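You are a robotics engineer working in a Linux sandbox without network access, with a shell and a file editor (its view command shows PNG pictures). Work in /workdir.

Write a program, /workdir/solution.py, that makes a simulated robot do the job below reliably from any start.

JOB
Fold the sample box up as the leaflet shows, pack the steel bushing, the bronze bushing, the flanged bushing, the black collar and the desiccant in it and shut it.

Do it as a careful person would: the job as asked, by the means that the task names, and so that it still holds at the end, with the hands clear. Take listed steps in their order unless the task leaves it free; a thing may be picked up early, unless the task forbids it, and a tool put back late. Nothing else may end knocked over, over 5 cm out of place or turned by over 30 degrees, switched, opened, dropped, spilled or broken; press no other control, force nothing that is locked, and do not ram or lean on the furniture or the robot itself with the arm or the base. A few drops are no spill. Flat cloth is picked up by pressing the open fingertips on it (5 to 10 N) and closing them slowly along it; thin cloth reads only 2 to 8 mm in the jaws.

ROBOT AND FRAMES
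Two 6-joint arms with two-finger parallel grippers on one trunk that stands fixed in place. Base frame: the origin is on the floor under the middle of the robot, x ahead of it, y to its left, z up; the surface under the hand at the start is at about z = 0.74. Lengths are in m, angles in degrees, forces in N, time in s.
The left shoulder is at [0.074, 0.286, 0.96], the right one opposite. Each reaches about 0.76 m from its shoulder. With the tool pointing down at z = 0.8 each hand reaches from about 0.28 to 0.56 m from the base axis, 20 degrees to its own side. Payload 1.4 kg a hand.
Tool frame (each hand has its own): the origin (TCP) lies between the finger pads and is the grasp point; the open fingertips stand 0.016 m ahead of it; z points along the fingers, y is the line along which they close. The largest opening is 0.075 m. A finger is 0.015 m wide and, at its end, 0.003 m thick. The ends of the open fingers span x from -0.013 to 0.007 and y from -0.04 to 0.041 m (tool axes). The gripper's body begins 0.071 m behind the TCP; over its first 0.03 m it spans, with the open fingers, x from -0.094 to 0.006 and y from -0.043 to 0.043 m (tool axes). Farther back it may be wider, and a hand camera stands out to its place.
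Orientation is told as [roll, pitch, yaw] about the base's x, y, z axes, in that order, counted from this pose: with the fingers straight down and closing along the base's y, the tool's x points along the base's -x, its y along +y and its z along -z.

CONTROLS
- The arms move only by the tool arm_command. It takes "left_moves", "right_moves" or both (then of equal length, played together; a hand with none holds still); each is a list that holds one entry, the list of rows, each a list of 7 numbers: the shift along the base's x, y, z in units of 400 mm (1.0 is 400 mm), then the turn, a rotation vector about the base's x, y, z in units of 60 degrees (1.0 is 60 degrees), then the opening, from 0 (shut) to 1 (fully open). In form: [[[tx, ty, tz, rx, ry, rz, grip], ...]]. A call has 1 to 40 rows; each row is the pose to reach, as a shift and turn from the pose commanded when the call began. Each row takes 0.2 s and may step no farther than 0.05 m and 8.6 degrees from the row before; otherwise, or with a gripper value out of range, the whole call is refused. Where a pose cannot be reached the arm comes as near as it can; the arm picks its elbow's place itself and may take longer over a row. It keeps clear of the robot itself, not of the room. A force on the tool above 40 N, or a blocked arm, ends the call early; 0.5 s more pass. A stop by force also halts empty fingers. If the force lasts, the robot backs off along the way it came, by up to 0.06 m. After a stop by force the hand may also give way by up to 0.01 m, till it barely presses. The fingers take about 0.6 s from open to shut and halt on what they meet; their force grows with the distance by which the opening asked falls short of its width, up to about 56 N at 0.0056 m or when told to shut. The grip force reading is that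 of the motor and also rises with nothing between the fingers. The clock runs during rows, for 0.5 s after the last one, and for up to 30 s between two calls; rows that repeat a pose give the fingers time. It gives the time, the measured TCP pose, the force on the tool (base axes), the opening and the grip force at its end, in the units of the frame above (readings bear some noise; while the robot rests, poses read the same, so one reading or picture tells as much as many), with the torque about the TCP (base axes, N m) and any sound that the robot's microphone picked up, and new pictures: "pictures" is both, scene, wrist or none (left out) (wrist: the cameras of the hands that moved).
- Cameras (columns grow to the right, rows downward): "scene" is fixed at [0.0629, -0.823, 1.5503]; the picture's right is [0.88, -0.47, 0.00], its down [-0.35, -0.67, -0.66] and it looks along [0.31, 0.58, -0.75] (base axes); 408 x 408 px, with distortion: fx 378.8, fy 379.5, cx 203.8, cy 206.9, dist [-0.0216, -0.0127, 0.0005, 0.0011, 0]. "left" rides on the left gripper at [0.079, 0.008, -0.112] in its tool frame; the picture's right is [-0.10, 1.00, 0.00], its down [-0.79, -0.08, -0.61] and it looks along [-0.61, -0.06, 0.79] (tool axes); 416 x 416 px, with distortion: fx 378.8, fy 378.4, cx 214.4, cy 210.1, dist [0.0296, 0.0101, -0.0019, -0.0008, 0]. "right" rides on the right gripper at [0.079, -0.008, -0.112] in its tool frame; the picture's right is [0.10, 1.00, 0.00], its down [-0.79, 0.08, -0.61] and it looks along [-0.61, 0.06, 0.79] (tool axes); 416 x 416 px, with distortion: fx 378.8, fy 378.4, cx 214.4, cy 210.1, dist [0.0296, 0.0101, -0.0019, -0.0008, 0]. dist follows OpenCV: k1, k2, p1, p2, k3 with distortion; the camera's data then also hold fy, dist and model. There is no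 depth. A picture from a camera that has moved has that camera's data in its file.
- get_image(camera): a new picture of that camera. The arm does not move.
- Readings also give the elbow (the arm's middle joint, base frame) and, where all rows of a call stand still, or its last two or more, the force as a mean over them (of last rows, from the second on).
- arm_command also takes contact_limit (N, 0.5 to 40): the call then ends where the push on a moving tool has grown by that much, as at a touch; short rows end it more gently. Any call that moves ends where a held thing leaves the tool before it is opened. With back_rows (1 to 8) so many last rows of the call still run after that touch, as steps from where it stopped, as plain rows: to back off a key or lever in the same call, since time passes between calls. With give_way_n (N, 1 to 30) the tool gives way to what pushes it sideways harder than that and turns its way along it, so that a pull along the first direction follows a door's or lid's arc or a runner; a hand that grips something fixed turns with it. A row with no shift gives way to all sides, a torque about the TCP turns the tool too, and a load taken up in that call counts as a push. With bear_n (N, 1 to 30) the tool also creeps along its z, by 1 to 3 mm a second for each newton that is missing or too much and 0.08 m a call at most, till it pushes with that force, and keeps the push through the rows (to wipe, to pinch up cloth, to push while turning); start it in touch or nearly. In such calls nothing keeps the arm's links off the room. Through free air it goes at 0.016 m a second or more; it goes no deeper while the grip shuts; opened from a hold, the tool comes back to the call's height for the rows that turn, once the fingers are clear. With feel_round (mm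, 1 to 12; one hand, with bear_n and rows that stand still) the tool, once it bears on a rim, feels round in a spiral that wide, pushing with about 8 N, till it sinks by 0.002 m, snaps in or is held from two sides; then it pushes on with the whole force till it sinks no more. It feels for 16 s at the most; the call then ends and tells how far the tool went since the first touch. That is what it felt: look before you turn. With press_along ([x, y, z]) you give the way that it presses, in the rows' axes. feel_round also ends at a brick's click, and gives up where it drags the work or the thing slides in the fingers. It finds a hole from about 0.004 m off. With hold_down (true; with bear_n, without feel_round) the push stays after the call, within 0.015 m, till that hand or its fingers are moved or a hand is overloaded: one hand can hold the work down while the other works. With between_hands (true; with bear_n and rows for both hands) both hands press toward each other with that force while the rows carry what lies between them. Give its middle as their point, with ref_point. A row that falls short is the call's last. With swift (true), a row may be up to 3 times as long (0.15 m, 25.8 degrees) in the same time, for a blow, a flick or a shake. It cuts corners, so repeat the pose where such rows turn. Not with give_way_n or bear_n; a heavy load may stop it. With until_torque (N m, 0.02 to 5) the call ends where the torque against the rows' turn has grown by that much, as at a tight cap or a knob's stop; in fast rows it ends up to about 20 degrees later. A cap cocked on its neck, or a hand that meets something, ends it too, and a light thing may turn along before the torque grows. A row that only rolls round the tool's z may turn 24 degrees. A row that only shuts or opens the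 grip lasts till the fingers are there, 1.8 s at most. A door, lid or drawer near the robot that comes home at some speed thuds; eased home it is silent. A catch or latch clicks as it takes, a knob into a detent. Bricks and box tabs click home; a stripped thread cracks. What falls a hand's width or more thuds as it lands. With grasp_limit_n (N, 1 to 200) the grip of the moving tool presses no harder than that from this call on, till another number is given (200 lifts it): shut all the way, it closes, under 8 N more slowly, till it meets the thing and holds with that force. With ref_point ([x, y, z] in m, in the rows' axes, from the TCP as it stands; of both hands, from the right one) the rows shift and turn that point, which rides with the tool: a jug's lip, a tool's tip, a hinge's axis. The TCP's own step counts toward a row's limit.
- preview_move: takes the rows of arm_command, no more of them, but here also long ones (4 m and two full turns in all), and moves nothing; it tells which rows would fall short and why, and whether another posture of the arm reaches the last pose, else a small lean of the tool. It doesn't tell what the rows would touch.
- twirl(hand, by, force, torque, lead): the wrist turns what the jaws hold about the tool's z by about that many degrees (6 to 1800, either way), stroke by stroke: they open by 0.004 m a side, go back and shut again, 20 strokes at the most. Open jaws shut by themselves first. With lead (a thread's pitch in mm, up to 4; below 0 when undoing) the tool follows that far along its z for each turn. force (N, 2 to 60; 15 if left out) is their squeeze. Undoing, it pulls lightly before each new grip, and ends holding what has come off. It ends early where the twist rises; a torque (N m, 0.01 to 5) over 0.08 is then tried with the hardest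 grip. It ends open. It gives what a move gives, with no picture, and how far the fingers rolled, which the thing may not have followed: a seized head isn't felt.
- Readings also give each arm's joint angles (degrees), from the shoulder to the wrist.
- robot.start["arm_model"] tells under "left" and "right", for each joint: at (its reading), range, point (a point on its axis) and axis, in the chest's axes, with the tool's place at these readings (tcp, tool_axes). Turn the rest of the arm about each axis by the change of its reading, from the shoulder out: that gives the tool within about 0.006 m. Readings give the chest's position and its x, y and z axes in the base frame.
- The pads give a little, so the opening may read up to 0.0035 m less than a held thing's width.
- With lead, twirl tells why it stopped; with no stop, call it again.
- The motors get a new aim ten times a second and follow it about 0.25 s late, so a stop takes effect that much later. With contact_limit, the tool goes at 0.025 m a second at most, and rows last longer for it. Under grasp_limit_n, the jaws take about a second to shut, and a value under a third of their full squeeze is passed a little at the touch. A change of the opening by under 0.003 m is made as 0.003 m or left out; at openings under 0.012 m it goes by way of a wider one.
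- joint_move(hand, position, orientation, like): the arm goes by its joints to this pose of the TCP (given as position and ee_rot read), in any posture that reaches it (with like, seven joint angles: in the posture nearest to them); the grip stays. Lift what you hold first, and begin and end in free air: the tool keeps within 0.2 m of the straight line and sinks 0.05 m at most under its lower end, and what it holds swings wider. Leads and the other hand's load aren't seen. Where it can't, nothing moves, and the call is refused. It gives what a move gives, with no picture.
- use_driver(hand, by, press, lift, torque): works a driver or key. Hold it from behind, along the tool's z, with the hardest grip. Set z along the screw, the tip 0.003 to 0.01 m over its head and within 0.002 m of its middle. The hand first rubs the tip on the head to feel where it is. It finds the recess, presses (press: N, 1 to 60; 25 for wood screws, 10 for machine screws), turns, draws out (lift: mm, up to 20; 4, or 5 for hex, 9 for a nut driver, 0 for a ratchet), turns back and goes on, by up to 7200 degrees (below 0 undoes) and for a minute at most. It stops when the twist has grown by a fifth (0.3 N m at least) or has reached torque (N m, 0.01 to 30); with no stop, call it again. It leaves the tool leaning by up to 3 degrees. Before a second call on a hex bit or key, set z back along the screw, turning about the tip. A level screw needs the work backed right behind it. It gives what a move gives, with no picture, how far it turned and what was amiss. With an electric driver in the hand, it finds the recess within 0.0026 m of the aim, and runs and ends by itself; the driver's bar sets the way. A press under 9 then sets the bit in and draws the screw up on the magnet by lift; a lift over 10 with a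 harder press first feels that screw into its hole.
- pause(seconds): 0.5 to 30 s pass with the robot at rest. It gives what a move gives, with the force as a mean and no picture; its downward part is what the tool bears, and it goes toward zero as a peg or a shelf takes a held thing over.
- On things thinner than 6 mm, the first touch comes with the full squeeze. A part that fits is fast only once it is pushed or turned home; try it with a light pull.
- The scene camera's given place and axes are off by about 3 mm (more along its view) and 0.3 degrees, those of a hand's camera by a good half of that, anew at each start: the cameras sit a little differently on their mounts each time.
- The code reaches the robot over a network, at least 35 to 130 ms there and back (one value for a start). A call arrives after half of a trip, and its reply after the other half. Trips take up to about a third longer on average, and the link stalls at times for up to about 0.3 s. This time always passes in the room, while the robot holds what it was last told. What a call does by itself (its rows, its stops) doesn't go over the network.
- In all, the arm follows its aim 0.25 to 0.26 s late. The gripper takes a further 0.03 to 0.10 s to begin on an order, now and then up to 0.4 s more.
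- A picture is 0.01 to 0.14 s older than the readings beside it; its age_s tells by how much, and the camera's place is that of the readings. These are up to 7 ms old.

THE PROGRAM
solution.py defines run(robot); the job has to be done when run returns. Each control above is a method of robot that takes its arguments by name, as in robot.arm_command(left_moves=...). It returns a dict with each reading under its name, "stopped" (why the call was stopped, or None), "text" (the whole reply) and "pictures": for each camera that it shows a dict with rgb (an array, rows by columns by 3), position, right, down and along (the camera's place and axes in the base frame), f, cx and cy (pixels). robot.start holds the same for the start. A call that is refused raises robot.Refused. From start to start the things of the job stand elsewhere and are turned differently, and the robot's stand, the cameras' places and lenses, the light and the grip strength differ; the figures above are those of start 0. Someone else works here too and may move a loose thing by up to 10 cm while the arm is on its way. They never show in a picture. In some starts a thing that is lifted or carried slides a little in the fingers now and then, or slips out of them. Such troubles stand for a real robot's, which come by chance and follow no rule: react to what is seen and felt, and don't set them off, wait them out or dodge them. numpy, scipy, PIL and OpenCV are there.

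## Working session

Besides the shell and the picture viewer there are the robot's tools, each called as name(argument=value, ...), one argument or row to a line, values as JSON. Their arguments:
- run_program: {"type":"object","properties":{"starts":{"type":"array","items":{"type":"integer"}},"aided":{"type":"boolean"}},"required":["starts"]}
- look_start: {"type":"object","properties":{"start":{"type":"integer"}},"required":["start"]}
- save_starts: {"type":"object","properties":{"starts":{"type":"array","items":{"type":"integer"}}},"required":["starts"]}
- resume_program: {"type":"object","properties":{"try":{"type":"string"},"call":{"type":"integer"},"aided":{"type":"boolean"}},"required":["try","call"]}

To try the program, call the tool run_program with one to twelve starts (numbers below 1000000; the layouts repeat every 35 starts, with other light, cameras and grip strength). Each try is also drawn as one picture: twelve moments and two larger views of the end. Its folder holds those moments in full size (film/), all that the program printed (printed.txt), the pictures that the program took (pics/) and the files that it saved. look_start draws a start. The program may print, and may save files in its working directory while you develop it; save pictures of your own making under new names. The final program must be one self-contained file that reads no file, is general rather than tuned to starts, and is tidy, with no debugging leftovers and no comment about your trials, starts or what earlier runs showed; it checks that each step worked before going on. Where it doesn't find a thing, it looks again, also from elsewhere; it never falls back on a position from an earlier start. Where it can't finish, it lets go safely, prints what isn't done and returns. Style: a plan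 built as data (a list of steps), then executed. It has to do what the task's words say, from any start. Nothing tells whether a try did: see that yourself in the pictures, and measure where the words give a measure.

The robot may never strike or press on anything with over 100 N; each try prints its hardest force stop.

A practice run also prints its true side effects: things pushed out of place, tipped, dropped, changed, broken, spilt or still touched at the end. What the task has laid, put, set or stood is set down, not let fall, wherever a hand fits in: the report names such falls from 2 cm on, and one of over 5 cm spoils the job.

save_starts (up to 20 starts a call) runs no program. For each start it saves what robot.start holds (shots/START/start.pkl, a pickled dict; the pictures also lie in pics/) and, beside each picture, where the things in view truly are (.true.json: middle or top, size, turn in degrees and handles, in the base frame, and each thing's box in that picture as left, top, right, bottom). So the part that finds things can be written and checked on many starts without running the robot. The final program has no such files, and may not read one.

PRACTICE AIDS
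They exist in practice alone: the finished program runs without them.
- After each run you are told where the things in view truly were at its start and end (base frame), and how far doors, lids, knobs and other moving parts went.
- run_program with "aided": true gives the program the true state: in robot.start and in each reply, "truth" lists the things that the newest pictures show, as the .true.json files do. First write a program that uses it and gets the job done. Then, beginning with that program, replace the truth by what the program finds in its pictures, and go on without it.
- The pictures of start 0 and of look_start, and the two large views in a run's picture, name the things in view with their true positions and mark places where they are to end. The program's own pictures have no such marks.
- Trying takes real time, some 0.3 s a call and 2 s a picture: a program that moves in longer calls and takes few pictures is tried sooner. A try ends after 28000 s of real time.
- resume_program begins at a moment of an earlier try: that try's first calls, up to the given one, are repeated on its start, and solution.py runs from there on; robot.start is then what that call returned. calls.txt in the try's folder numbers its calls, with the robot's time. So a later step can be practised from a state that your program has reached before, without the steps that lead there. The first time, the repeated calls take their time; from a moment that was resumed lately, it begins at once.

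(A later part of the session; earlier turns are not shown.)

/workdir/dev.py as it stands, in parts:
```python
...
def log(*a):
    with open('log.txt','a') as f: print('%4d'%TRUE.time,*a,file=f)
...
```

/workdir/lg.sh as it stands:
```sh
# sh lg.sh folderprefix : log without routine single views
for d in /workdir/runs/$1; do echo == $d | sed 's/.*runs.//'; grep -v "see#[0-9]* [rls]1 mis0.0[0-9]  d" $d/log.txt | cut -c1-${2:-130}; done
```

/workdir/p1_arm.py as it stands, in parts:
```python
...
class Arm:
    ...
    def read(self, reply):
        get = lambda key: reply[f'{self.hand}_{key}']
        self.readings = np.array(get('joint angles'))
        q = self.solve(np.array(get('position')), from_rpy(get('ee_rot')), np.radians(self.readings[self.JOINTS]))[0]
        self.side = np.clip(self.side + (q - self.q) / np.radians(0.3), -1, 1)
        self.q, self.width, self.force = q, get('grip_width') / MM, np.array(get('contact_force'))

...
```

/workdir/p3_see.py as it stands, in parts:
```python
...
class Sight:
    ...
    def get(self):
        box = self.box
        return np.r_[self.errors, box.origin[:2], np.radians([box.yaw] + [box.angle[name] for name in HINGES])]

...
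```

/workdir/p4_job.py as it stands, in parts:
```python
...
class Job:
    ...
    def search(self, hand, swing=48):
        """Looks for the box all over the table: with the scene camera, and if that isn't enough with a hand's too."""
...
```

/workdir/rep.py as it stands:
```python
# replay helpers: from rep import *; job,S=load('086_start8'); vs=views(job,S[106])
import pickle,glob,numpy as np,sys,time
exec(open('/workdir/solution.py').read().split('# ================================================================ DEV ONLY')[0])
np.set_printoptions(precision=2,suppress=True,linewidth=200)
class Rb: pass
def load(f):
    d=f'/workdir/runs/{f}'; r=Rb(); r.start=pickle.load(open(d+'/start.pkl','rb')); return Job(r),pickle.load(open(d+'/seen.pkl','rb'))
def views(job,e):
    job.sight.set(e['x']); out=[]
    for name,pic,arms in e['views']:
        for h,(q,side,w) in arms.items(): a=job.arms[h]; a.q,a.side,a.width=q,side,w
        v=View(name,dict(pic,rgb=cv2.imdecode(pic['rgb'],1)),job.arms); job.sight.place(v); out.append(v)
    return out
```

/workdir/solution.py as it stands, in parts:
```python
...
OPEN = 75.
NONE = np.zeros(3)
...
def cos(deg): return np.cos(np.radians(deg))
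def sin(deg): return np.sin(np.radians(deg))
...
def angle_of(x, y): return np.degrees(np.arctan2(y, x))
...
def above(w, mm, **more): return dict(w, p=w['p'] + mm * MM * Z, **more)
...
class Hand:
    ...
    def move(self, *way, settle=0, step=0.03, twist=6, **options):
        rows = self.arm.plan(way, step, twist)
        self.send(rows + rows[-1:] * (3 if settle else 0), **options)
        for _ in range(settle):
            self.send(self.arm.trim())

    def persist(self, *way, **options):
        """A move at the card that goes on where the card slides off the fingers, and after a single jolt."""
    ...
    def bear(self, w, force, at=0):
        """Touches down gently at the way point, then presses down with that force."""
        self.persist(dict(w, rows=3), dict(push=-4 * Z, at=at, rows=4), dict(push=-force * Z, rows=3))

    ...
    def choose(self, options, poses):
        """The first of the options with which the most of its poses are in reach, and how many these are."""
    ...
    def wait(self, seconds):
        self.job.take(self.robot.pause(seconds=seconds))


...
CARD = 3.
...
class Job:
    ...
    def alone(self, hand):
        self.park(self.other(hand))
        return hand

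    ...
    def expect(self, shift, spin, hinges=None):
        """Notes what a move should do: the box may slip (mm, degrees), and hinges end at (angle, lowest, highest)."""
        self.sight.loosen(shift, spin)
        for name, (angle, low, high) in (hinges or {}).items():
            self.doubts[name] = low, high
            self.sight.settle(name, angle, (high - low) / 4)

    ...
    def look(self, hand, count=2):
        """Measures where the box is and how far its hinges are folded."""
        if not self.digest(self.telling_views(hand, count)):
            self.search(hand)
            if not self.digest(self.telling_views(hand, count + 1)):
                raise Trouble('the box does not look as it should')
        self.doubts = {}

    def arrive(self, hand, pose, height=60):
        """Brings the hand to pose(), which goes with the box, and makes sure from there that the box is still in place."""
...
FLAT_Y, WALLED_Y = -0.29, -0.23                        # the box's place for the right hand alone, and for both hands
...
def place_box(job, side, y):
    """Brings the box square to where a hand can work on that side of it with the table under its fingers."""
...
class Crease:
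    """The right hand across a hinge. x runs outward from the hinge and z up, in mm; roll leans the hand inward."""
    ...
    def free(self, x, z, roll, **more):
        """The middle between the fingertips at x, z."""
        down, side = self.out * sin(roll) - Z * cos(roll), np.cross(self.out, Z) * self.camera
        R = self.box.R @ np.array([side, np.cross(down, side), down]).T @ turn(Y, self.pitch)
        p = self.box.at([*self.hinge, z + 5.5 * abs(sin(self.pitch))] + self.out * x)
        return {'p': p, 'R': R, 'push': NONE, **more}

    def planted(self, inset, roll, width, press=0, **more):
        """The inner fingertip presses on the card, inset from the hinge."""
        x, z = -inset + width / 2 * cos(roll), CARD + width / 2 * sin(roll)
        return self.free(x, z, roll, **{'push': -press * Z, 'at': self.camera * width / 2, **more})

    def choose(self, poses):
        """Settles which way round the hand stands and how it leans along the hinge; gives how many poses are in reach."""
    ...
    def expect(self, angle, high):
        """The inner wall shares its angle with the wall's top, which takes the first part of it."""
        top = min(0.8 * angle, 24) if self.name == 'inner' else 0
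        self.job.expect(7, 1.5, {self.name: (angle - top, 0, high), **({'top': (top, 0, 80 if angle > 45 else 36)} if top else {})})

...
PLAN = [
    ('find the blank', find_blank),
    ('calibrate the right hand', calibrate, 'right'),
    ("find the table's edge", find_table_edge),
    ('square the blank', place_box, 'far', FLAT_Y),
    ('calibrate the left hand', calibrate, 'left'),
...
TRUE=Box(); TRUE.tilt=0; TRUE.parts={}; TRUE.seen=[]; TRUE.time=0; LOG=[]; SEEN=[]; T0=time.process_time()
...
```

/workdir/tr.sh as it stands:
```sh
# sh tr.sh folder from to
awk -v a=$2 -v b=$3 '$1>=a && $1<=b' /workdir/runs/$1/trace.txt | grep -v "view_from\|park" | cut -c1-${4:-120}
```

```bash
cd /workdir && for s in 29 26 30; do sh lg.sh 100_start$s 150 | sed -n '/ 17 /,$p' | sed -n '1,/ 19 /p' | head -48; done
```

```text
 615   reach (0, 1) 17 26
 674   see#31 r2 mis0.01  d-3,-2,-0.3 at 441,-286,0 ns=79~2/78 fbe=0~0/-11
 730   see#33 r2 mis0.02  d-1,-1,0.0 at 440,-287,0 ns=83~2/85 nfe=0~0/-7 nbe=0~0/-7 ffe=0~0/-10 fbe=0~0/-11
 731 8 fold in the near back ear call 264 
 777   see#35 r2 mis0.00  d-1,-4,-0.7 at 436,-287,0 ns=85~1/85 nfe=0~0/-7 nbe=86~7/82 ffe=0~0/-10 fbe=0~0/-10
 778 9 fold in the near front ear call 280 
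 827   see#37 r2 mis0.01  d-2,-2,-0.2 at 434,-288,-1 ns=84~1/85 nfe=88~5/83 ffe=0~0/-10 fbe=0~0/-10
 828 10 fold in the far back ear call 297 
 847   see#39 r2 mis0.01  d-2,-2,-0.2 at 395,-289,0 nfe=88~4/82 fs=88~1/87 ffe=0~0/-10 fbe=0~0/-10
 889   see#41 r2 mis0.01  d-4,-1,0.3 at 391,-286,-1 nfe=88~4/82 fs=86~2/87 ffe=0~0/-10 fbe=81~3/82
 891 11 fold in the far front ear call 327 
 931   see#43 r2 mis0.02  d-2,0,-0.2 at 388,-288,0 nfe=86~3/82 fs=86~1/88 ffe=86~3/82
 933 12 crease the inner wall call 343 
 993   see#45 r2 mis0.02  d-3,-2,-0.3 at 389,-285,0 top=6~5/6 in=-0~6/-0 nfe=86~2/82 ffe=85~2/82
1040   cut ['fold_up', 'prise', 'persist'] stopped in row 7 (right hand): the held thing left the tool; the commanded pose is now the measured one
1064   see#47 r2 mis0.02  d-3,-2,-0.3 at 389,-292,0 top=14~5/14 in=-0~6/-1 nfe=86~2/82 ffe=85~2/81
1150   see#49 r2 mis0.02  d-3,-2,-0.3 at 390,-296,0 top=20~5/19 in=7~6/8 nfe=86~2/82 ffe=85~2/81
1206   see#51 r2 mis0.02  d-2,-2,-0.1 at 391,-300,0 top=16~6/22 in=52~5/47 nfe=86~2/81 ffe=85~2/81
1260   see#53 r2 mis0.02  d-2,-1,-0.3 at 389,-298,0 top=16~6/19 in=63~5/59 nfe=86~2/81 ffe=85~2/81
1262 13 raise the front wall call 446 
1313   see#55 r2 mis0.03  d-2,-1,-0.0 at 388,-317,0 fr=2~1/2 top=17~4/24 in=66~4/59 nfe=85~2/81 ffe=85~2/80
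1337   see#57 r2 mis0.01  d-3,-2,-0.2 at 398,-287,0 top=17~4/24 in=67~4/59 nfe=85~2/81 fs=88~1/88 ffe=84~2/80
1389   see#59 r2 mis0.02  d-2,-1,-0.2 at 398,-291,0 fr=8~1/8 top=17~3/24 in=67~3/59 nfe=85~2/81 ffe=84~2/80
1443   see#61 r2 mis0.02  d-2,0,-0.1 at 397,-298,0 fr=38~1/37 top=17~3/24 in=68~3/59 fs=87~1/83
1445 14 roll in and lock the inner wall call 512 
1470   see#63 r2 mis0.02  d-2,0,-0.4 at 414,-229,0 fr=36~2/36 top=17~3/24 in=68~3/59 fs=88~1/88
1506   see#66 r2 mis0.02  d-2,-1,-0.2 at 411,-230,-1 fr=35~1/35 top=17~3/24 in=68~3/59 ns=85~1/85 fs=88~1/88
1587   heard click, click
1627   see#68 r3 mis0.02  d-2,-1,-0.0 at 411,-229,-1 fr=89~1/89 top=88~4/87 in=91~4/92 ns=89~1/89 nfe=89~1/90 fs=89~1/89 ffe=89~1/90
1629 15 fold up the near wing call 601 
1652   see#70 r2 mis0.01  d-2,-1,-0.3 at 438,-228,0 fs=89~1/89
1719   see#72 r2 mis0.02  d-4,-2,-0.1 at 439,-228,0 nw=14~2/17?
1767   see#74 r2 mis0.02  d-3,-2,0.1 at 442,-227,1 nw=43~2/48?
1767   reach (16, -1) 18 23
1833   see#76 r2 mis0.01  d-3,-3,-0.2 at 433,-229,2 nw=69~1/69
1886   see#78 r2 mis0.01  d-4,-2,0.2 at 432,-230,2 top=83~3/87 nw=88~2/86?
1888 16 fold up the flap call 685 
1952   see#80 r2 mis0.01  d-3,-4,-0.1 at 433,-227,2 top=83~3/87 fl=15~1/16
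2018   see#82 r2 mis0.01  d-3,-2,-0.3 at 433,-221,2 top=82~3/86 fl=42~3/50?
2070   see#84 r2 mis0.01  d-2,-3,-0.1 at 436,-219,2 top=83~3/86 fl=68~1/68?
2082   cut ['fold_up', 'bend', 'persist'] stopped in row 11 (right hand): the held thing left the tool; the commanded pose is now the measured one
2124   see#86 r2 mis0.01  d-2,-4,-0.2 at 435,-222,2 fl=79~1/78
2125 17 fold up the far wing call 757 
2150   see#88 r2 mis0.01  d-3,-2,-0.1 at 399,-226,0 top=82~3/86 fs=89~1/90
2192   see#90 r2 mis0.01  d-2,-2,-0.3 at 397,-226,0 fw=8~1/6
2251   see#92 r2 mis0.01  d-2,-3,-0.1 at 388,-218,-3 fw=7~1/6
2293   see#94 r2 mis0.01  d-3,-3,-0.2 at 371,-213,-6 top=81~3/86 fw=8~1/6?
2326   see#96 r2 mis0.01  d-2,-2,-0.3 at 402,-226,0 top=81~3/86 fs=89~1/90
2435 17 fold up the far wing call 844 
2467   see#98 r2 mis0.01  d-1,0,-0.2 at 398,-231,4 top=81~3/95 in=92~4/84 fw=2~1/0?
2499   see#100 r2 mis0.02  d0,0,-0.3 at 409,-229,0 top=81~3/95 in=92~4/84 fs=90~1/90
2564   see#102 r2 mis0.01  d-1,0,-0.1 at 409,-229,0 top=81~3/95 in=92~4/84 fw=8~1/6?
2631   see#104 r2 mis0.01  d-1,-1,-0.2 at 405,-228,0 top=81~3/95 in=92~4/84 fw=7~1/5?
2684   see#106 r2 mis0.01  d-1,-1,0.1 at 394,-226,-2 top=81~3/95 in=92~4/84 fw=7~1/5?
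2715   see#108 r2 mis0.02  d0,-1,0.1 at 412,-227,0 top=81~3/95 in=92~4/84 fs=89~1/90
2762   see#110 r2 mis0.01  d-1,-1,-0.0 at 413,-227,0 top=81~3/95 in=92~4/84 fw=7~1/5?
2813   see#112 r2 mis0.01  d-1,-2,-0.0 at 413,-227,-1 top=81~3/95 in=92~4/84 fw=7~1/5?
2866   see#114 r2 mis0.01  d-1,-1,-0.0 at 412,-227,-2 top=81~3/95 in=92~4/84 fw=7~1/5?
2918   see#116 r2 mis0.01  d-1,-2,-0.1 at 397,-224,-4 top=81~3/95 in=92~5/84 fw=7~1/5?
2949   see#118 r2 mis0.02  d0,-1,-0.1 at 413,-227,0 top=81~3/95 in=92~5/84 fs=89~1/90
2996   see#120 r2 mis0.01  d-1,-2,0.1 at 397,-225,-1 top=81~3/95 in=92~5/84 fw=7~1/5?
3029   see#122 r2 mis0.01  d0,-1,0.1 at 411,-227,0 top=81~3/95 in=92~5/84 fs=89~1/90
3081   see#124 r2 mis0.01  d0,-1,-0.2 at 410,-227,0 top=81~3/95 in=92~5/84 fw=7~1/5?
3135   see#126 r2 mis0.01  d-1,-2,-0.1 at 410,-226,-1 top=81~3/95 in=92~5/84 fw=7~1/5?
3187   see#128 r2 mis0.01  d-1,-1,-0.0 at 409,-226,-3 top=81~3/95 in=92~5/84 fw=7~1/5?
3187   TROUBLE the far wing does not stay up
3211   see#129 r3 mis0.01  d-1,0,-0.1 at 409,-226,-3 top=81~3/95
3259   see#131 r2 mis0.01  d0,-2,-0.0 at 405,-225,-3 fw=9~1/7
3318   see#133 r2 mis0.01  d0,-2,-0.1 at 403,-224,-4 fw=8~1/6
3362   see#135 r2 mis0.01  d0,-1,-0.2 at 388,-220,-7 fw=8~1/6
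3388   see#137 r2 mis0.01  d0,-1,0.1 at 413,-228,0 top=80~3/95 in=93~5/84 fs=89~1/90
3440   see#139 r2 mis0.01  d-1,-2,-0.1 at 408,-226,-1 top=80~3/95 in=93~5/84 fw=8~1/6?
3512   see#141 r2 mis0.01  d-2,-2,0.1 at 399,-227,-1 top=80~3/95 in=93~5/84 fw=31~2/29?
3569   see#143 r2 mis0.01  d0,-1,0.0 at 409,-233,-1 fw=69~1/68
3619   see#145 r2 mis0.01  d0,-2,-0.2 at 418,-237,-1 fw=86~1/86
3621 18 raise the back wall call 1220 
3682   see#147 r2 mis0.01  d-1,-1,0.2 at 419,-237,-2 top=87~4/90 in=93~4/90? bk=37~1/35 lid=4~2/6
3684 19 press the front wall home call 1244 
 785   reach (0, 1) 17 18
 804   cut ['fold_up', 'bend', 'persist'] stopped in row 8 (right hand): the force on the tool passed its limit at 40 N (the readings are from after t
 849   see#40 r2 mis0.01  d-1,0,-0.2 at 436,-286,0 ns=79~2/78
 911   see#42 r2 mis0.02  d-1,-2,0.2 at 435,-286,0 ns=83~2/86 nfe=0~0/-8 nbe=0~0/-8 ffe=0~0/-12
 912 8 fold in the near back ear call 338 
 955   see#44 r2 mis0.01  d1,-2,-0.7 at 432,-285,2 ns=85~1/86 nfe=0~0/-8 nbe=88~7/82 fbe=0~0/-12
 956 9 fold in the near front ear call 354 
1005   see#46 r2 mis0.01  d0,0,0.1 at 432,-283,0 ns=85~1/86 nfe=86~5/82 nbe=86~7/82 fbe=0~0/-12
1007 10 fold in the far back ear call 371 
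1030   see#48 r2 mis0.02  d-1,0,0.1 at 399,-289,0 nfe=86~4/82 nbe=86~7/82 fs=87~2/88 ffe=0~0/-11 fbe=0~0/-12
1076   see#50 r2 mis0.01  d-3,0,0.4 at 398,-287,0 nfe=87~4/82 fs=85~2/88 fbe=81~3/82
1078 11 fold in the far front ear call 401 
1119   see#52 r2 mis0.02  d0,0,0.0 at 398,-288,0 nfe=86~3/82 fs=87~1/88 ffe=86~3/82
1120 12 crease the inner wall call 417 
1179   see#54 r2 mis0.01  d-2,0,-0.2 at 398,-285,0 top=5~5/5 in=-0~6/-1 nfe=86~3/82 ffe=86~3/82
1263   see#56 r2 mis0.02  d-2,-1,-0.3 at 398,-289,0 top=16~5/17 in=1~6/-1 nfe=85~3/82
1347   see#58 r2 mis0.01  d-2,0,-0.3 at 399,-294,0 top=21~5/25 in=4~6/-0 nfe=85~3/82 ffe=86~3/80
1399   see#60 r2 mis0.02  d-1,0,-0.0 at 397,-313,0 top=44~3/53 in=23~4/10 nfe=85~3/81 ffe=85~2/80
1424   see#62 r2 mis0.01  d-1,0,-0.2 at 401,-289,0 in=23~4/10 nfe=85~3/81 fs=88~1/88 ffe=85~2/80
1439   cut ['fold_up', 'bend', 'persist'] stopped in row 10 (right hand): the held thing left the tool; the commanded pose is now the measured one
1482   see#64 r2 mis0.02  d-1,0,0.0 at 399,-283,0 top=47~5/68 in=34~5/10 nfe=85~2/81 ffe=84~2/80
1483 13 raise the front wall call 532 
1527   see#66 r2 mis0.02  d-2,-1,0.1 at 400,-290,0 fr=5~1/6 top=47~3/68 in=34~2/11 nfe=85~2/81 ffe=84~2/80
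1579   see#68 r2 mis0.02  d2,-1,-0.0 at 398,-298,0 fr=35~2/36 top=48~2/68 in=34~2/10 fs=87~1/84
1580 14 roll in and lock the inner wall call 566 
1610   see#70 r2 mis0.01  d-1,1,-0.2 at 410,-228,0 fr=35~1/35 in=33~2/10 fs=87~1/88
1654   see#73 r2 mis0.02  d-2,1,0.2 at 408,-228,0 fr=34~1/34 top=49~2/68 in=32~2/10 ns=87~1/86 nfe=85~3/82 fs=86~1/88
1713   heard click, click
1776   see#75 r3 mis0.01  d-1,1,-0.1 at 408,-229,0 fr=89~1/89 top=88~4/95 in=91~4/84 ns=89~1/90 nfe=89~1/90 fs=89~1/90 ffe=89~1/90?
1778 15 fold up the near wing call 653 
1808   see#77 r2 mis0.01  d-1,0,0.1 at 437,-228,0 top=88~4/95 in=91~4/84 fs=90~1/90
1870   see#79 r2 mis0.01  d-2,0,0.2 at 438,-228,0 nw=17~1/19
1918   see#81 r2 mis0.01  d-1,-2,0.3 at 440,-229,0 nw=46~1/49
1918   reach (16, -1) 19 23
```

```bash
cd /workdir && for s in 29 26 30; do echo == $s; sed -n '/ 17 fold up the far/,/ 19 press/p' runs/100_start$s/log.txt | grep -v "see#[0-9]* [rls]1 " | sed 's/top=[^ ]* //; s/in=[^ ]* //' | cut -c1-110 | head -30; done 2>&1 | head -75; cat ts.sh
```

```text
== 29
2125 17 fold up the far wing call 757 
2150   see#88 r2 mis0.01  d-3,-2,-0.1 at 399,-226,0 fs=89~1/90
2192   see#90 r2 mis0.01  d-2,-2,-0.3 at 397,-226,0 fw=8~1/6
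2251   see#92 r2 mis0.01  d-2,-3,-0.1 at 388,-218,-3 fw=7~1/6
2293   see#94 r2 mis0.01  d-3,-3,-0.2 at 371,-213,-6 fw=8~1/6?
2326   see#96 r2 mis0.01  d-2,-2,-0.3 at 402,-226,0 fs=89~1/90
2378   see#98 r2 mis0.01  d-3,-4,-0.1 at 402,-225,-1 fw=7~1/6?
2450   see#100 r2 mis0.01  d-1,-3,-0.4 at 392,-225,-1 fw=22~2/21
2503   see#102 r2 mis0.01  d-2,-3,-0.3 at 402,-231,-1 fw=84~1/84
2504 18 raise the back wall call 884 
2526   TROUBLE the right hand has missed the far wing
2553   see#104 r3 mis0.03  d-2,-2,0.3 at 401,-229,-1 bk=2~2/-0 lid=-1~2/0 fw=84~1/62
2582   TROUBLE the right hand has missed the far wing
2612   see#106 r3 mis0.01  d-3,-1,-0.2 at 401,-227,0 bk=1~1/0 lid=-1~2/-0?
2636   TROUBLE the right hand has missed the far wing
== 26
2435 17 fold up the far wing call 844 
2467   see#98 r2 mis0.01  d-1,0,-0.2 at 398,-231,4 fw=2~1/0?
2499   see#100 r2 mis0.02  d0,0,-0.3 at 409,-229,0 fs=90~1/90
2564   see#102 r2 mis0.01  d-1,0,-0.1 at 409,-229,0 fw=8~1/6?
2631   see#104 r2 mis0.01  d-1,-1,-0.2 at 405,-228,0 fw=7~1/5?
2684   see#106 r2 mis0.01  d-1,-1,0.1 at 394,-226,-2 fw=7~1/5?
2715   see#108 r2 mis0.02  d0,-1,0.1 at 412,-227,0 fs=89~1/90
2762   see#110 r2 mis0.01  d-1,-1,-0.0 at 413,-227,0 fw=7~1/5?
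2813   see#112 r2 mis0.01  d-1,-2,-0.0 at 413,-227,-1 fw=7~1/5?
2866   see#114 r2 mis0.01  d-1,-1,-0.0 at 412,-227,-2 fw=7~1/5?
2918   see#116 r2 mis0.01  d-1,-2,-0.1 at 397,-224,-4 fw=7~1/5?
2949   see#118 r2 mis0.02  d0,-1,-0.1 at 413,-227,0 fs=89~1/90
2996   see#120 r2 mis0.01  d-1,-2,0.1 at 397,-225,-1 fw=7~1/5?
3029   see#122 r2 mis0.01  d0,-1,0.1 at 411,-227,0 fs=89~1/90
3081   see#124 r2 mis0.01  d0,-1,-0.2 at 410,-227,0 fw=7~1/5?
3135   see#126 r2 mis0.01  d-1,-2,-0.1 at 410,-226,-1 fw=7~1/5?
3187   see#128 r2 mis0.01  d-1,-1,-0.0 at 409,-226,-3 fw=7~1/5?
3187   TROUBLE the far wing does not stay up
3211   see#129 r3 mis0.01  d-1,0,-0.1 at 409,-226,-3 top=81~3/95
3259   see#131 r2 mis0.01  d0,-2,-0.0 at 405,-225,-3 fw=9~1/7
3318   see#133 r2 mis0.01  d0,-2,-0.1 at 403,-224,-4 fw=8~1/6
3362   see#135 r2 mis0.01  d0,-1,-0.2 at 388,-220,-7 fw=8~1/6
3388   see#137 r2 mis0.01  d0,-1,0.1 at 413,-228,0 fs=89~1/90
3440   see#139 r2 mis0.01  d-1,-2,-0.1 at 408,-226,-1 fw=8~1/6?
3512   see#141 r2 mis0.01  d-2,-2,0.1 at 399,-227,-1 fw=31~2/29?
3569   see#143 r2 mis0.01  d0,-1,0.0 at 409,-233,-1 fw=69~1/68
3619   see#145 r2 mis0.01  d0,-2,-0.2 at 418,-237,-1 fw=86~1/86
3621 18 raise the back wall call 1220 
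3682   see#147 r2 mis0.01  d-1,-1,0.2 at 419,-237,-2 bk=37~1/35 lid=4~2/6
3684 19 press the front wall home call 1244 
== 30
2307 17 fold up the far wing call 820 
2331   see#97 r2 mis0.01  d-2,0,-0.1 at 398,-228,0 nbe=83~4/80 fs=90~1/90
2397   see#99 r2 mis0.01  d0,-2,0.2 at 398,-227,0 nbe=83~4/80 fw=8~1/6
2439   see#101 r2 mis0.01  d-2,-1,0.2 at 383,-221,-3 nbe=83~4/80 fw=7~1/5?
2472   see#103 r2 mis0.01  d-1,-1,0.1 at 400,-229,0 nbe=83~4/80 fs=89~1/90
2514   see#105 r2 mis0.01  d-2,0,-0.2 at 398,-228,0 nbe=83~4/80 fw=9~1/7?
2564   see#107 r2 mis0.01  d0,-2,0.1 at 387,-219,-5 nbe=83~4/80 fw=7~1/5
2590   see#109 r2 mis0.01  d-1,-2,-0.0 at 401,-229,0 nbe=83~4/80 fs=90~1/90
2639   see#111 r2 mis0.01  d-1,0,-0.0 at 386,-228,-1 nbe=83~4/80 fw=7~2/5?
2698   see#113 r2 mis0.01  d1,-1,-0.2 at 373,-225,-4 nbe=83~4/80 fw=6~3/5
2729   see#115 r2 mis0.01  d-1,-1,0.1 at 402,-231,0 nbe=83~4/80 fs=89~1/90
2769   see#117 r2 mis0.01  d-1,0,0.1 at 400,-230,0 nbe=83~4/80 fw=9~1/7?
2819   see#119 r2 mis0.01  d-2,-1,0.1 at 387,-228,-2 nbe=83~4/80 fw=7~1/6?
2879   see#121 r2 mis0.01  d-1,-2,0.2 at 387,-228,-2 nbe=83~4/80 fw=8~1/7
2951   see#123 r2 mis0.01  d0,-1,-0.3 at 381,-228,-3 nbe=83~4/80 fw=32~2/33
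2975   see#125 r2 mis0.01  d-2,0,0.0 at 400,-230,0 nbe=83~4/80 fs=89~1/90
3026   see#127 r2 mis0.01  d0,-2,-0.1 at 411,-233,0 nbe=83~4/80 fw=68~1/68
3052   see#129 r2 mis0.01  d-1,-1,0.2 at 398,-231,0 nbe=83~4/80 fs=90~1/90
3111   see#131 r2 mis0.01  d-1,-2,-0.1 at 412,-234,0 nbe=83~4/80 fw=86~1/86
3111   TROUBLE the far wing does not stay up
3134   see#132 r3 mis0.01  d-2,0,0.0 at 412,-234,0 nbe=83~4/80
3193   see#134 r2 mis0.01  d-1,-2,0.1 at 424,-237,0 nbe=83~4/80 fw=87~1/86
3194 18 raise the back wall call 1129 
3218   see#136 r2 mis0.01  d-2,0,-0.0 at 400,-230,0 nbe=83~4/80 fs=90~1/90
3284   see#138 r2 mis0.01  d-1,0,0.5 at 401,-232,-2 bk=39~2/38 lid=3~2/4
3285 19 press the front wall home call 1167 
# sh ts.sh folder step [grep-v] : compact trace of one plan step
a=$(grep "^ *[0-9][0-9]* $2 [a-z].* call" runs/$1/log.txt | awk '{print $NF}'); b=$(grep "^ *[0-9][0-9]* $(($2+1)) [a-z].*call" runs/$1/log.txt | awk '{print $NF}')
echo == $1; sh tr.sh $1 $a ${b:-99999} 300 | grep -v "arrive\|slide\|drag${3:+\\|$3}" | sed "s/ \(${HIDE:-nbe\|fbe}\)=[-0-9]*//g; s/^\([0-9]*\) [0-9]* /\1 /; s/:[0-9]*//g; s/  */ /g" | cut -c1-120
```

```bash
cd /workdir && sed -n '1,75p' p6_shut.py | head -5; grep -n "^def \|^class " p6_shut.py; HIDE='ns\|fs\|nfe\|ffe\|nbe\|fbe\|fr\|top\|in\|nw\|fl' sh ts.sh 100_start29 17 | head -60
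```

```text
# ---------------------------------------------------------------- the front wall and its lock

class Straddle:
5:class Straddle:
24:def hold_base(job):
33:def roll_in(job, span):
59:def on_wall_top(box, x, z):
63:def seat_tabs(job):
82:def lock_front(job):
106:def pin_base(job):
115:def look_at_lid(job):
127:def raise_back(job):
162:def press_home(job):
176:def on_lid(box, back, lid, s, off, roll, force=0, **more):
182:def push_lid(job, stages):
193:def close_lid(job):
== 100_start29
763 r pinch/jaws [98 3 38] w2.3 g25 [-1 0 3] |434 -223 2.6 0|
776 r prise [ 115 -221 26] w52.0 g0 [0 0 1] |399 -226 0.2 0|
777 r prise [ 114 -220 27] w52.0 g0 [ 4 0 -2] |399 -226 0.2 0|
778 r prise/bear [ 111 -219 10] w51.7 g0 [-1 1 25] |399 -226 0.2 0|
779 r prise [ 112 -219 12] w47.3 g16 [ 4 1 20] |400 -227 0.6 0|
780 r prise [ 107 -220 20] w46.7 g13 [ 6 0 14] |400 -227 0.6 0| fw=15
781 r prise [ 105 -220 23] w46.3 g10 [ 6 0 12] |400 -227 0.7 0| fw=21
782 r prise [ 99 -219 23] w31.9 g0 [3 1 9] |400 -226 0.5 0| fw=6
783 r prise [ 139 -223 85] w74.7 g0 [-5 2 1] |398 -226 0.3 0| fw=6
792 r bend [ 114 -219 16] w62.8 g0 [-1 0 3] |398 -226 0.3 0| fw=6
793 r bend [ 113 -220 17] w62.8 g0 [-5 1 2] |398 -226 0.3 0| fw=6
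794 r bend [ 117 -220 20] w19.6 g31 [ 2 0 12] |396 -225 -0.6 0| fw=19
795 r bend [ 114 -216 16] w4.9 g0 [-2 1 6] |392 -223 -3.0 1|
796 r bend [ 114 -215 18] w0.0 g25 [-3 0 0] |391 -222 -3.2 1|
798 r bend [ 114 -213 19] w0.0 g24 [0 0 2] |390 -221 -2.7 0| fw=2
799 r bend [ 104 -218 89] w49.9 g0 [ 7 -1 -1] |388 -219 -3.6 0| fw=6
808 r bend [ 115 -218 16] w61.9 g0 [ 1 -1 3] |388 -219 -3.6 0| fw=6
809 r bend [ 114 -218 16] w61.9 g0 [-6 1 2] |388 -219 -3.6 0| fw=6
810 r bend [ 120 -217 16] w0.0 g46 [-1 0 9] |382 -216 -5.0 1|
812 r bend [ 121 -217 16] w0.0 g46 [-2 0 9] |382 -216 -5.0 1|
813 r bend [ 108 -219 93] w50.4 g0 [3 0 0] |371 -213 -6.5 0| fw=6
824 r pinch/jaws [99 5 37] w2.3 g26 [0 0 1] |371 -212 -7.3 0| fw=6
838 r bend [ 114 -221 17] w63.1 g0 [0 0 2] |402 -226 0.1 0| fw=6
839 r bend [ 112 -221 16] w63.1 g0 [-3 1 2] |402 -226 -0.0 0| fw=6
840 r bend [ 117 -222 16] w0.0 g32 [-1 1 9] |399 -224 -2.4 1|
842 r bend [ 118 -222 16] w0.0 g32 [-4 2 8] |399 -224 -2.4 1|
843 r bend [ 107 -220 94] w50.4 g0 [ 6 -1 0] |403 -226 -1.8 0| fw=6
853 r bend [ 115 -221 17] w62.0 g0 [1 1 2] |403 -226 -1.8 0| fw=6
854 r bend [ 113 -221 17] w62.0 g0 [-7 2 2] |403 -226 -1.8 0| fw=6
855 r bend [ 117 -221 21] w18.2 g32 [-1 2 11] |399 -225 -2.1 0| fw=20
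856 r bend [ 118 -218 24] w14.6 g33 [-1 0 9] |399 -225 -2.1 0| fw=24
857 r bend [ 118 -218 29] w12.1 g32 [-3 -1 3] |399 -225 -2.1 0| fw=29
858 r bend [ 117 -220 31] w11.3 g32 [ 7 -2 3] |396 -225 -1.7 0| fw=32
859 r bend [ 114 -220 36] w9.0 g32 [6 1 0] |393 -225 -1.5 0| fw=39
861 r bend [ 113 -219 37] w8.1 g32 [ 4 -1 1] |393 -225 -1.5 0| fw=42
862 r bend [ 108 -220 93] w50.4 g0 [-1 0 -1] |393 -225 -1.6 0| fw=21
871 r bend [ 111 -218 16] w62.0 g1 [-1 0 2] |393 -225 -1.4 0| fw=21
872 r bend [ 112 -218 16] w62.0 g1 [1 0 1] |393 -225 -1.4 0| fw=21
873 r bend [ 112 -219 23] w18.5 g27 [-2 1 13] |391 -225 -2.1 0| fw=42
874 r bend [ 106 -219 34] w9.0 g22 [ 4 -1 9] |391 -225 -2.1 0| fw=64
875 r bend [ 96 -220 39] w2.3 g35 [5 1 4] |391 -225 -2.1 0| fw=85
876 r bend [ 65 -223 32] w2.3 g34 [-1 1 8] |393 -229 -1.1 0| fw=140
878 r bend [ 106 -222 39] w2.3 g34 [-5 1 4] |402 -231 -1.5 0| fw=87
879 r bend [ 107 -221 95] w50.3 g0 [3 1 0] |402 -231 -1.5 0| fw=84
```

```bash
cd /workdir && cat > t45.py <<'E'
import sys,re,glob,os
# per run: rest angles after each op of steps (15,16,17), with peak angle of each op
for d in sys.argv[1:]:
    L=open(d+'/log.txt').read().split('\n'); calls={}
    for l in L:
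        m=re.match(r' *\d+ (\d+) [a-z].*call (\d+)',l)
        if m: calls[int(m[1])]=int(m[2])
    T=[l for l in open(d+'/trace.txt')]
    out=[]
    for step,key in ((6,'fs'),(7,'ns'),(15,'nw'),(16,'fl'),(17,'fw')):
        if step not in calls: continue
        ops=[];last=None
        for l in T:
            n=int(l.split()[0])
            if not calls[step]<n<calls.get(step+1,1e9): continue
            f=l.split()[3]; op=next((o for o in('prise','bend','sweep') if o in f),None)
            if 'arrive' in f or 'travel' in f: op=None
            m=re.search(r' %s=(-?\d+)'%key,l); a=int(m[1]) if m else 0
            if op and op!=last: ops.append([op[0],a,a])
            if op: ops[-1][1]=max(ops[-1][1],a); ops[-1][2]=a
            last=op
        out.append(key+' '+' '.join('%s%d>%d'%tuple(o) for o in ops[:(4 if step>14 else 2)])+('+%d'%(len(ops)-4) if step>14 and len(ops)>4 else ''))
    print(os.path.basename(d)[:3]+'_'+d.split('start')[1],' | '.join(out))
E
python t45.py runs/099_start* runs/100_start*
```

```text
099_14 fs p21>6 p23>6 | ns p30>10 b83>47 | nw p40>18 b84>49 b133>79 s148>88+1 | fl p37>16 b85>49 b107>65 b130>78 | fw p21>6 b38>18 b141>85
099_15 fs p21>6 p21>8 | ns p24>10 b83>47 | nw p39>17 b84>48 b116>69 s146>87 | fl p37>16 b85>49 b107>64 b130>78 | fw p15>4 p16>4 p22>7 b52>27+2
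099_16 fs p15>2 p22>6 | ns p40>16 b133>80 | nw p39>19 b85>50 b142>85 | fl p37>14 b85>49 b114>68 b131>78 | fw p21>6 b54>29 b144>86
099_17 fs p16>5 p22>8 | ns p40>14 b133>79 | nw p0>0 p11>0 p0>0 p0>0+5 | fl p42>16 b86>50 b107>64 b131>78 | fw p21>6 b6>5 p21>7 b7>6+2
099_20 fs p21>6 p25>7 | ns p35>12 b82>47 | nw p40>18 b84>46 b116>68 s141>84+2 | fl p36>15 b85>49 b108>65 b131>78 | fw p21>7 b44>22 b144>86
099_21 fs p21>6 b43>21 | ns p40>15 b123>73 | nw p40>17 b84>49 b115>68 s141>84 | fl p37>16 b85>49 b107>64 b131>78 | fw p21>6 b27>8 b53>28 b115>68+1
099_23 fs p20>5 p20>7 | ns p40>16 b131>78
099_24 
100_26 fs p14>3 p16>6 | ns p40>14 b84>48 | nw p39>18 b84>49 b116>69 s144>86 | fl p37>17 b85>49 b115>68 b130>78 | fw p0>0 p20>6 b20>5 b5>5+15
100_27 fs p15>3 p21>7 | ns p34>16 b124>74 | nw p39>16 b84>48 b130>78 s143>86 | fl p37>16 b85>49 b107>64 b131>78 | fw p20>6 p16>6 b42>21 b141>84
100_28 fs p0>0 p14>4 | ns p29>9 b84>48 | nw p39>14 b84>49 b136>81 s143>86 | fl p38>15 b85>49 b115>68 b131>78 | fw p21>6 b42>21 b141>84
100_29 fs p22>6 b44>22 | ns p33>11 b85>49 | nw p39>17 b83>48 b116>69 s145>86 | fl p36>16 b86>50 b114>68 b131>78 | fw p21>6 b19>6 b6>6 b6>6+2
100_30 fs p21>6 p20>6 | ns p40>19 b131>78 | nw p40>19 b85>49 b135>81 s147>88+1 | fl p38>17 b84>48 b108>65 b130>78 | fw p20>6 b6>5 p16>7 b7>5+9
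100_58 fs p21>7 b53>28 | ns p41>20 b135>80 | nw p40>17 b85>49 b139>83 s142>85 | fl p43>21 b130>71 b137>82 | fw p21>6 b9>6 p16>8 b52>27+1
100_59 fs p22>7 b54>28 | ns p40>16 b130>78 | nw p38>14 b85>49 b139>83 s144>86 | fl p38>14 b85>49 b113>67 b131>78 | fw p20>6 b39>19 b141>85
100_78 fs p0>0 p20>6 | ns p34>12 b84>48 | nw p40>18 b84>48 b130>78 s139>83+2 | fl p38>17 b85>49 b114>68 b131>78 | fw p21>6 b45>23 b141>84
```

```bash
cd /workdir && cat t40.py; HIDE='ns\|fs\|nfe\|ffe\|nbe\|fbe\|fr\|top\|in\|fl' sh ts.sh 100_start29 15 | grep prise | head -14; python t40.py runs/100_start29 777 783
```

```text
from rep import *
d=sys.argv[1]; r=Rb(); r.start=pickle.load(open(f'runs/{d}/start.pkl','rb')); h=sys.argv[4] if len(sys.argv)>4 else 'right'; arm=Arm(r.start,h)
for n,st,a in pickle.load(open(f'runs/{d}/joint.pkl','rb')):
    if int(sys.argv[2])<=n<=int(sys.argv[3]):
        a=a[h]; p,R,P,A=arm.chain(a['q']); tau=(a['aim']-a['q'])*STIFF; J=np.vstack([np.cross(A,p+R@TIP-P).T,A.T]); W=np.linalg.solve(J.T,tau)
        print(n,'lead',np.degrees(a['aim']-a['q']).round(1),'%.0f'%(1000*np.linalg.norm(arm.chain(a['aim'])[0]-p)),'err',np.degrees(a['q']-a['wanted']).round(1),'F',W[:3].round(0),'push',a['push'].round(0),'tip',a['tip'].round(0),'goal',None if a['goal'] is None else a['goal'].round(0))
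620 r fold_wing/prise [-112 -224 27] w52.0 g0 [1 1 2] |439 -228 0.3 0|
621 r fold_wing/prise [-110 -225 29] w52.0 g0 [ 0 1 -3] |439 -228 0.3 0|
622 r prise/bear [-115 -225 15] w52.0 g0 [ 0 0 24] |439 -228 0.3 0|
623 r fold_wing/prise [-109 -224 15] w42.8 g16 [-5 0 24] |439 -229 0.0 0|
624 r fold_wing/prise [-104 -222 19] w42.3 g13 [-7 1 23] |439 -229 0.0 0| nw=14
625 r fold_wing/prise [-102 -221 19] w42.0 g10 [-7 0 24] |439 -229 0.0 0| nw=20
626 r fold_wing/prise [-100 -221 21] w40.6 g12 [-8 1 23] |439 -229 0.0 0| nw=26
627 r fold_wing/prise [ -97 -220 21] w40.2 g10 [-7 1 23] |439 -229 0.0 0| nw=32
628 r fold_wing/prise [ -96 -219 21] w38.5 g10 [-8 2 24] |439 -229 0.0 0| nw=37
629 r fold_wing/prise [ -94 -219 21] w35.4 g14 [-7 2 20] |440 -228 0.3 0| nw=39
631 r fold_wing/prise [-119 -227 83] w74.6 g0 [ 2 -2 1] |440 -228 0.5 0| nw=17Traceback (most recent call last):
  File "/workdir/t40.py", line 2, in <module>
    d=sys.argv[1]; r=Rb(); r.start=pickle.load(open(f'runs/{d}/start.pkl','rb')); h=sys.argv[4] if len(sys.argv)>4 else 'right'; arm=Arm(r.start,h)
                                               ~~~~^^^^^^^^^^^^^^^^^^^^^^^^^^^^
FileNotFoundError: [Errno 2] No such file or directory: 'runs/runs/100_start29/start.pkl'
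```

```bash
cd /workdir && python t40.py 100_start29 777 782; python t40.py 100_start29 622 627; python t40.py 100_start30 0 0;  for s in 59 58; do HIDE='ns\|fs\|nfe\|ffe\|nbe\|fbe\|fr\|top\|in\|nw\|fl' sh ts.sh 100_start$s 17 | grep prise | sed -n '3,8p'; done
```

```text
777 lead [-0.2 -1.3  1.  -0.6 -0.  -0.1] 6 err [-0.   0.1 -0.1  0.1 -0.1 -0. ] F [-19.   4.   2.] push [0. 0. 0.] tip [ 111. -218.   11.] goal [ 111. -219.   12.]
778 lead [-0.2  7.8  3.6 -1.9 -6.3 -0.6] 91 err [-0.1  0.9  0.8 -1.  -0.5 -0. ] F [  2.  -1. -25.] push [ -0.  -0. -24.] tip [ 108. -217.   -5.] goal [ 111. -219.    5.]
779 lead [-0.3  5.9  3.5 -1.4 -6.7 -1. ] 75 err [-0.1  0.2  0.9 -1.5 -0.6 -0.1] F [ -6.   0. -19.] push [ -0.  -0. -24.] tip [ 108. -217.   -4.] goal [ 107. -219.    2.]
780 lead [-0.8  3.8  3.5  5.3 -3.9  0.3] 77 err [ 0.   0.2  0.6 -0.5 -0.1  0.2] F [-11.   0. -12.] push [ -4.  -0. -24.] tip [ 104. -217.    2.] goal [ 107. -219.    6.]
781 lead [-0.7  3.2  3.7  5.9 -3.1  0.5] 77 err [ 0.   0.2  0.2  0.1 -0.   0.1] F [-13.   1. -10.] push [ -4.  -0. -24.] tip [ 103. -217.    5.] goal [ 106. -219.    8.]
782 lead [-0.6  3.   2.5  7.2 -2.2  0.8] 73 err [-0.1 -0.   1.2 -0.2 -0.2 -0. ] F [-5. -1. -9.] push [ -4.  -0. -24.] tip [  98. -216.    5.] goal [ 106. -219.   10.]
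622 lead [ 0.   5.2  2.7 -1.   6.1 -0.1] 53 err [-0.5  0.9  0.7 -1.1  0.3 -0.5] F [  1.  -0. -25.] push [ -0.  -0. -24.] tip [-116. -219.   -2.] goal [-111. -219.    5.]
623 lead [ 0.7  5.4  1.9 -1.9  7.4  0.8] 48 err [-0.2  0.8 -0.  -0.1 -0.  -0.4] F [  7.  -1. -26.] push [ -0.  -0. -24.] tip [-111. -219.   -2.] goal [-107. -219.    2.]
624 lead [ 0.9  5.   1.2 -8.6  3.5  2.6] 38 err [-0.1  1.  -0.4  0.2 -0.2 -0.1] F [  8.   0. -24.] push [  4.  -0. -24.] tip [-108. -219.    3.] goal [-107. -219.    6.]
625 lead [  1.    5.3   0.5 -10.5   2.7   3.2] 45 err [-0.2  0.7  0.1 -0.6 -0.5 -0.2] F [ 13.  -3. -24.] push [  4.  -0. -24.] tip [-107. -218.    4.] goal [-106. -219.    8.]
626 lead [  0.7   5.1   0.7 -13.6   1.1   3.3] 57 err [ 0.1  0.9 -0.3 -0.1  0.   0.2] F [  9.  -1. -24.] push [  4.  -0. -24.] tip [-106. -219.    6.] goal [-106. -219.   10.]
627 lead [  0.8   5.1   0.4 -16.    0.6   3.9] 69 err [ 0.   0.8 -0.2 -0.4 -0.3  0.1] F [ 11.  -2. -24.] push [  4.  -0. -24.] tip [-104. -218.    7.] goal [-105. -219.   12.]
665 r prise/bear [ 111 -211 12] w53.8 g0 [-1 0 25] |379 -226 1.5 0|
666 r prise [ 109 -212 13] w44.6 g15 [ 3 1 21] |380 -226 1.4 0|
667 r prise [ 105 -211 17] w44.0 g11 [ 6 0 15] |380 -226 1.4 0| fw=14
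668 r prise [ 103 -212 18] w43.7 g10 [ 5 1 13] |380 -226 1.5 0| fw=20
669 r prise [ 99 -211 18] w34.0 g0 [ 3 1 12] |379 -226 1.4 0| fw=6
670 r prise [ 97 -211 18] w33.8 g0 [ 3 0 10] |379 -226 1.4 0| fw=6
739 r prise/bear [ 110 -211 13] w52.4 g0 [-2 -1 25] |381 -240 0.3 0|
740 r prise [ 111 -212 14] w47.6 g16 [ 2 1 22] |381 -240 0.6 0|
741 r prise [ 105 -211 18] w47.2 g12 [ 7 1 13] |381 -240 0.6 0| fw=15
742 r prise [ 104 -211 18] w46.8 g10 [ 6 1 12] |381 -240 0.6 0| fw=21
743 r prise [ 98 -211 17] w32.8 g0 [ 4 0 10] |381 -239 0.3 0| fw=6
744 r prise [ 138 -215 82] w75.2 g0 [-5 1 1] |380 -240 0.3 0| fw=6
```

```bash
cd /workdir && cat mk.sh && cat > x_prise.py <<'E'

def xprise(self, inset=7, squeeze=14, span=32, press=24, level=-3, share=0.25, inward=0.15, dwell=12, at2=0.5):
    hand, L, start = self.hand, self.length, 0
    touch = (L * cos(start) + inset) * cos(-3) + (L * sin(start) - CARD) * sin(-3)
    wide = lambda up: above(self.planted(inset, level, touch + 7, grip=touch + 7), up)
    def lifted(angle):
        edge, up = np.array([inset + L * cos(angle), L * sin(angle) - CARD]), L * sin(start)
        width, push = np.sqrt(edge @ edge - up ** 2), -press * (Z + inward * self.box.R @ self.out)
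        return self.planted(inset, angle_of(*edge) - angle_of(width, up), width, push=push, rows=4)
    angles, slipped = start + np.arange(14, span + 1, 6), L - (4.2 if squeeze > 10 else 10)
    n = self.choose(lambda: [wide(60), wide(0)] + [lifted(a) for a in angles]) - 2
    self.job.arrive(hand, lambda: wide(18))
    hand.move(wide(10), settle=1)
    self.expect(0.4 * span, 36)
    hand.bear(wide(3), press, self.camera * touch * share)
    hand.persist(dict(p=self.planted(inset, level, touch)['p'], grip=slipped - 0.8, rows=3), dict(rows=2), grasp_limit_n=squeeze)
    out=['pitch%d w%.1f'%(self.pitch,hand.arm.width)]
    for angle in angles[:max(n, 2)]:
        hand.persist(lifted(angle), dict(rows=dwell))
        out.append('%d:%.0f w%.1f f%.0f'%(angle,TRUE.angle[self.name],hand.arm.width,hand.arm.force[2]))
        if hand.arm.width < slipped:
            break
    hand.persist(self.planted(inset, 8, OPEN, press, grip=OPEN, ramp=True, rows=6), dict(push=NONE, rows=2),
                 above(self.planted(inset, 0, OPEN), 60))
    return ' | '.join(out)

def flatten(c):
    hand=c.hand
    hand.move(c.free(24,40,0,grip=0)); hand.move(c.free(24,14,0)); hand.bear(c.free(26,3,0),14); hand.wait(5); hand.persist(dict(push=NONE,rows=2),c.free(24,60,0))

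def exp(job):
    for v in VARIANTS:
        place_box(job,'far',WALLED_Y); job.alone(job.right)
        c=Crease(job,'far wing'); s0=TRUE.angle['far wing']
        try: r=xprise(c,**v)
        except Trouble as e: r=str(e)[:60]
        print(v,'from %.0f'%s0,r,'rest %.0f'%TRUE.angle['far wing']); flatten(c); job.look(job.right)
PLAN[17]=('exp',exp)
E
sh mk.sh dev 17 1 100_start29 17; cat x_prise.py >> solution.py; cat >> solution.py <<'E'
VARIANTS=[{},dict(level=-5,share=0.1),dict(squeeze=9),dict(squeeze=22),dict(inward=-0.15),dict(dwell=1),dict(inset=14),dict(inset=2)]
E
```

```text
# sh mk.sh            -> final program;  sh mk.sh dev LAST TRIES [folder step] -> with logging
cat p0_head.py p1_arm.py p2_box.py p3_see.py p4_job.py p5_fold.py p6_shut.py p7_pack.py > solution.py
if [ "$1" = dev ]; then cat dev.py >> solution.py; echo "LAST,TRIES=${2:-99},${3:-3}" >> solution.py
 if [ -n "$4" ]; then d=$(ls -d /workdir/runs/$4); echo "RESUME=('$d',$5)" >> solution.py; echo $d; grep -h "^ *[0-9][0-9]* $5 [a-z].*call" $d/log.txt; else echo "RESUME=None" >> solution.py; fi; fi
/workdir/runs/100_start29
2125 17 fold up the far wing call 757 
```

resume_program(
  try="100_start29",
  call=757,
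  aided=true,
)

```text
start 29: the program ran to its end; ended at 2611 s after 205 calls; force stops 0; side effects: none; picture: runs/101_start29/film.png
truly, at the start (base frame, m): sample box middle [0.478, -0.142, 0.741], turned 159.0 degrees; steel bushing middle [0.539, 0.106, 0.75], turned 32.0 degrees; sample box inside top [0.478, -0.143, 0.743], turned 159.0 degrees; bronze bushing middle [0.657, 0.13, 0.75], turned -37.0 degrees; flanged bushing middle [0.602, 0.25, 0.75], turned 27.0 degrees; black collar middle [0.485, 0.251, 0.748], turned -150.0 degrees; desiccant middle [0.371, 0.139, 0.75], turned -85.0 degrees; sample box right side middle [0.366, -0.098, 0.741], turned to 0.0 degrees (shut 90.0, open 0.0); sample box right back ear middle [0.328, -0.196, 0.741], turned to 0.0 degrees (shut 90.0, open 0.0); sample box right front ear middle [0.405, 0.002, 0.741], turned to -0.0 degrees (shut 90.0, open 0.0); sample box back wall middle [0.44, -0.24, 0.741], turned to -0.0 degrees (shut 90.0, open 0.0); sample box right lid wing middle [0.3, -0.296, 0.741], turned to 0.0 degrees (shut 90.0, open 0.0); sample box front wall middle [0.516, -0.043, 0.741], turned to -0.0 degrees (shut 90.0, open 0.0); sample box wall top middle [0.526, -0.018, 0.741], turned to -0.0 degrees (shut 90.0, open 0.0); sample box inner wall middle [0.536, 0.006, 0.741], turned to 0.0 degrees (shut 90.0, open 0.0); sample box lid middle [0.404, -0.333, 0.741], turned to -0.0 degrees (shut 90.0, open 0.0)
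truly, at the end (base frame, m): sample box middle [0.392, -0.229, 0.742], turned 180.0 degrees; steel bushing middle [0.539, 0.106, 0.75], turned 32.0 degrees; sample box inside top [0.392, -0.231, 0.743], turned 180.0 degrees; bronze bushing middle [0.657, 0.13, 0.75], turned -37.0 degrees; flanged bushing middle [0.602, 0.25, 0.75], turned 27.0 degrees; black collar middle [0.485, 0.251, 0.748], turned -150.0 degrees; desiccant middle [0.371, 0.139, 0.75], turned -85.0 degrees; sample box left lid wing middle [0.501, -0.438, 0.746], turned to 14.5 degrees (shut 90.0, open 0.0); sample box lid flap middle [0.391, -0.515, 0.76], turned to 77.5 degrees (shut 90.0, open 0.0); sample box lid middle [0.392, -0.435, 0.741], turned to 0.0 degrees (shut 90.0, open 0.0); sample box left back ear middle [0.463, -0.312, 0.765], turned to 80.2 degrees (shut 90.0, open 0.0); sample box back wall middle [0.392, -0.335, 0.742], turned to -0.0 degrees (shut 90.0, open 0.0); sample box right lid wing middle [0.298, -0.438, 0.76], turned to 86.0 degrees (shut 90.0, open 0.0); sample box right back ear middle [0.321, -0.312, 0.765], turned to 80.2 degrees (shut 90.0, open 0.0); sample box left side middle [0.489, -0.23, 0.765], turned to 89.3 degrees (shut 90.0, open 0.0); sample box right side middle [0.295, -0.229, 0.765], turned to 89.0 degrees (shut 90.0, open 0.0)
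truly, parts that move: sample box right side turns from 90 (shut) to 0 (open) degrees: 0 at the start, 0 to 142.5 on the way, 89 at the end; sample box right back ear turns from 90 (shut) to 0 (open) degrees: 0 at the start, -18.2 to 138.7 on the way, 80.2 at the end; sample box right front ear turns from 90 (shut) to 0 (open) degrees: -0 at the start, -18.2 to 138.9 on the way, 89.6 at the end; sample box back wall turns from 90 (shut) to 0 (open) degrees: -0 at the start, -1 to 0.5 on the way, -0 at the end; sample box right lid wing turns from 90 (shut) to 0 (open) degrees: 0 at the start, 0 to 144.9 on the way, 86 at the end; sample box front wall turns from 90 (shut) to 0 (open) degrees: -0 at the start, -1 to 90.6 on the way, 89.4 at the end; sample box wall top turns from 90 (shut) to 0 (open) degrees: -0 at the start, -0.1 to 88.2 on the way, 86 at the end; sample box inner wall turns from 90 (shut) to 0 (open) degrees: 0 at the start, -1 to 122.6 on the way, 93.1 at the end
{} from 0 pitch0 w45.8 | 14:0 w32.8 f13 rest 0
{'level': -5, 'share': 0.1} from -0 pitch0 w37.2 | 14:13 w36.8 f12 | 20:19 w36.7 f10 | 26:23 w36.4 f10 | 32:28 w35.0 f9 rest 8
{'squeeze': 9} from 9 pitch0 w46.4 | 14:17 w36.3 f13 | 20:20 w36.1 f11 | 26:25 w36.0 f10 | 32:30 w35.7 f8 rest 12
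{'squeeze': 22} from 11 pitch0 w41.3 | 14:25 w35.6 f11 | 20:30 w35.5 f10 | 26:35 w35.4 f9 | 32:40 w35.1 f8 rest 18
{'inward': -0.15} from 12 pitch0 w46.7 | 14:27 w36.0 f16 | 20:32 w35.5 f18 | 26:37 w35.4 f16 | 32:42 w35.1 f12 rest 19
{'dwell': 1} from 16 pitch0 w45.8 | 14:30 w35.4 f12 | 20:35 w34.7 f11 | 26:40 w34.5 f9 | 32:45 w34.3 f7 rest 20
{'inset': 14} from 13 pitch0 w53.0 | 14:26 w35.4 f13 | 20:29 w35.4 f11 | 26:34 w35.2 f10 | 32:39 w35.0 f8 rest 17
{'inset': 2} from 16 pitch0 w41.5 | 14:29 w35.1 f12 | 20:34 w35.0 f11 | 26:40 w34.8 f10 | 32:46 w34.6 f9 rest 21
t2610 cpu11 |392 -229 -0.3 0| fr=89 top=86 in=93 fl=78 ns=89 nfe=90 nbe=80 nw=86 fs=89 ffe=90 fbe=80 fw=14
```

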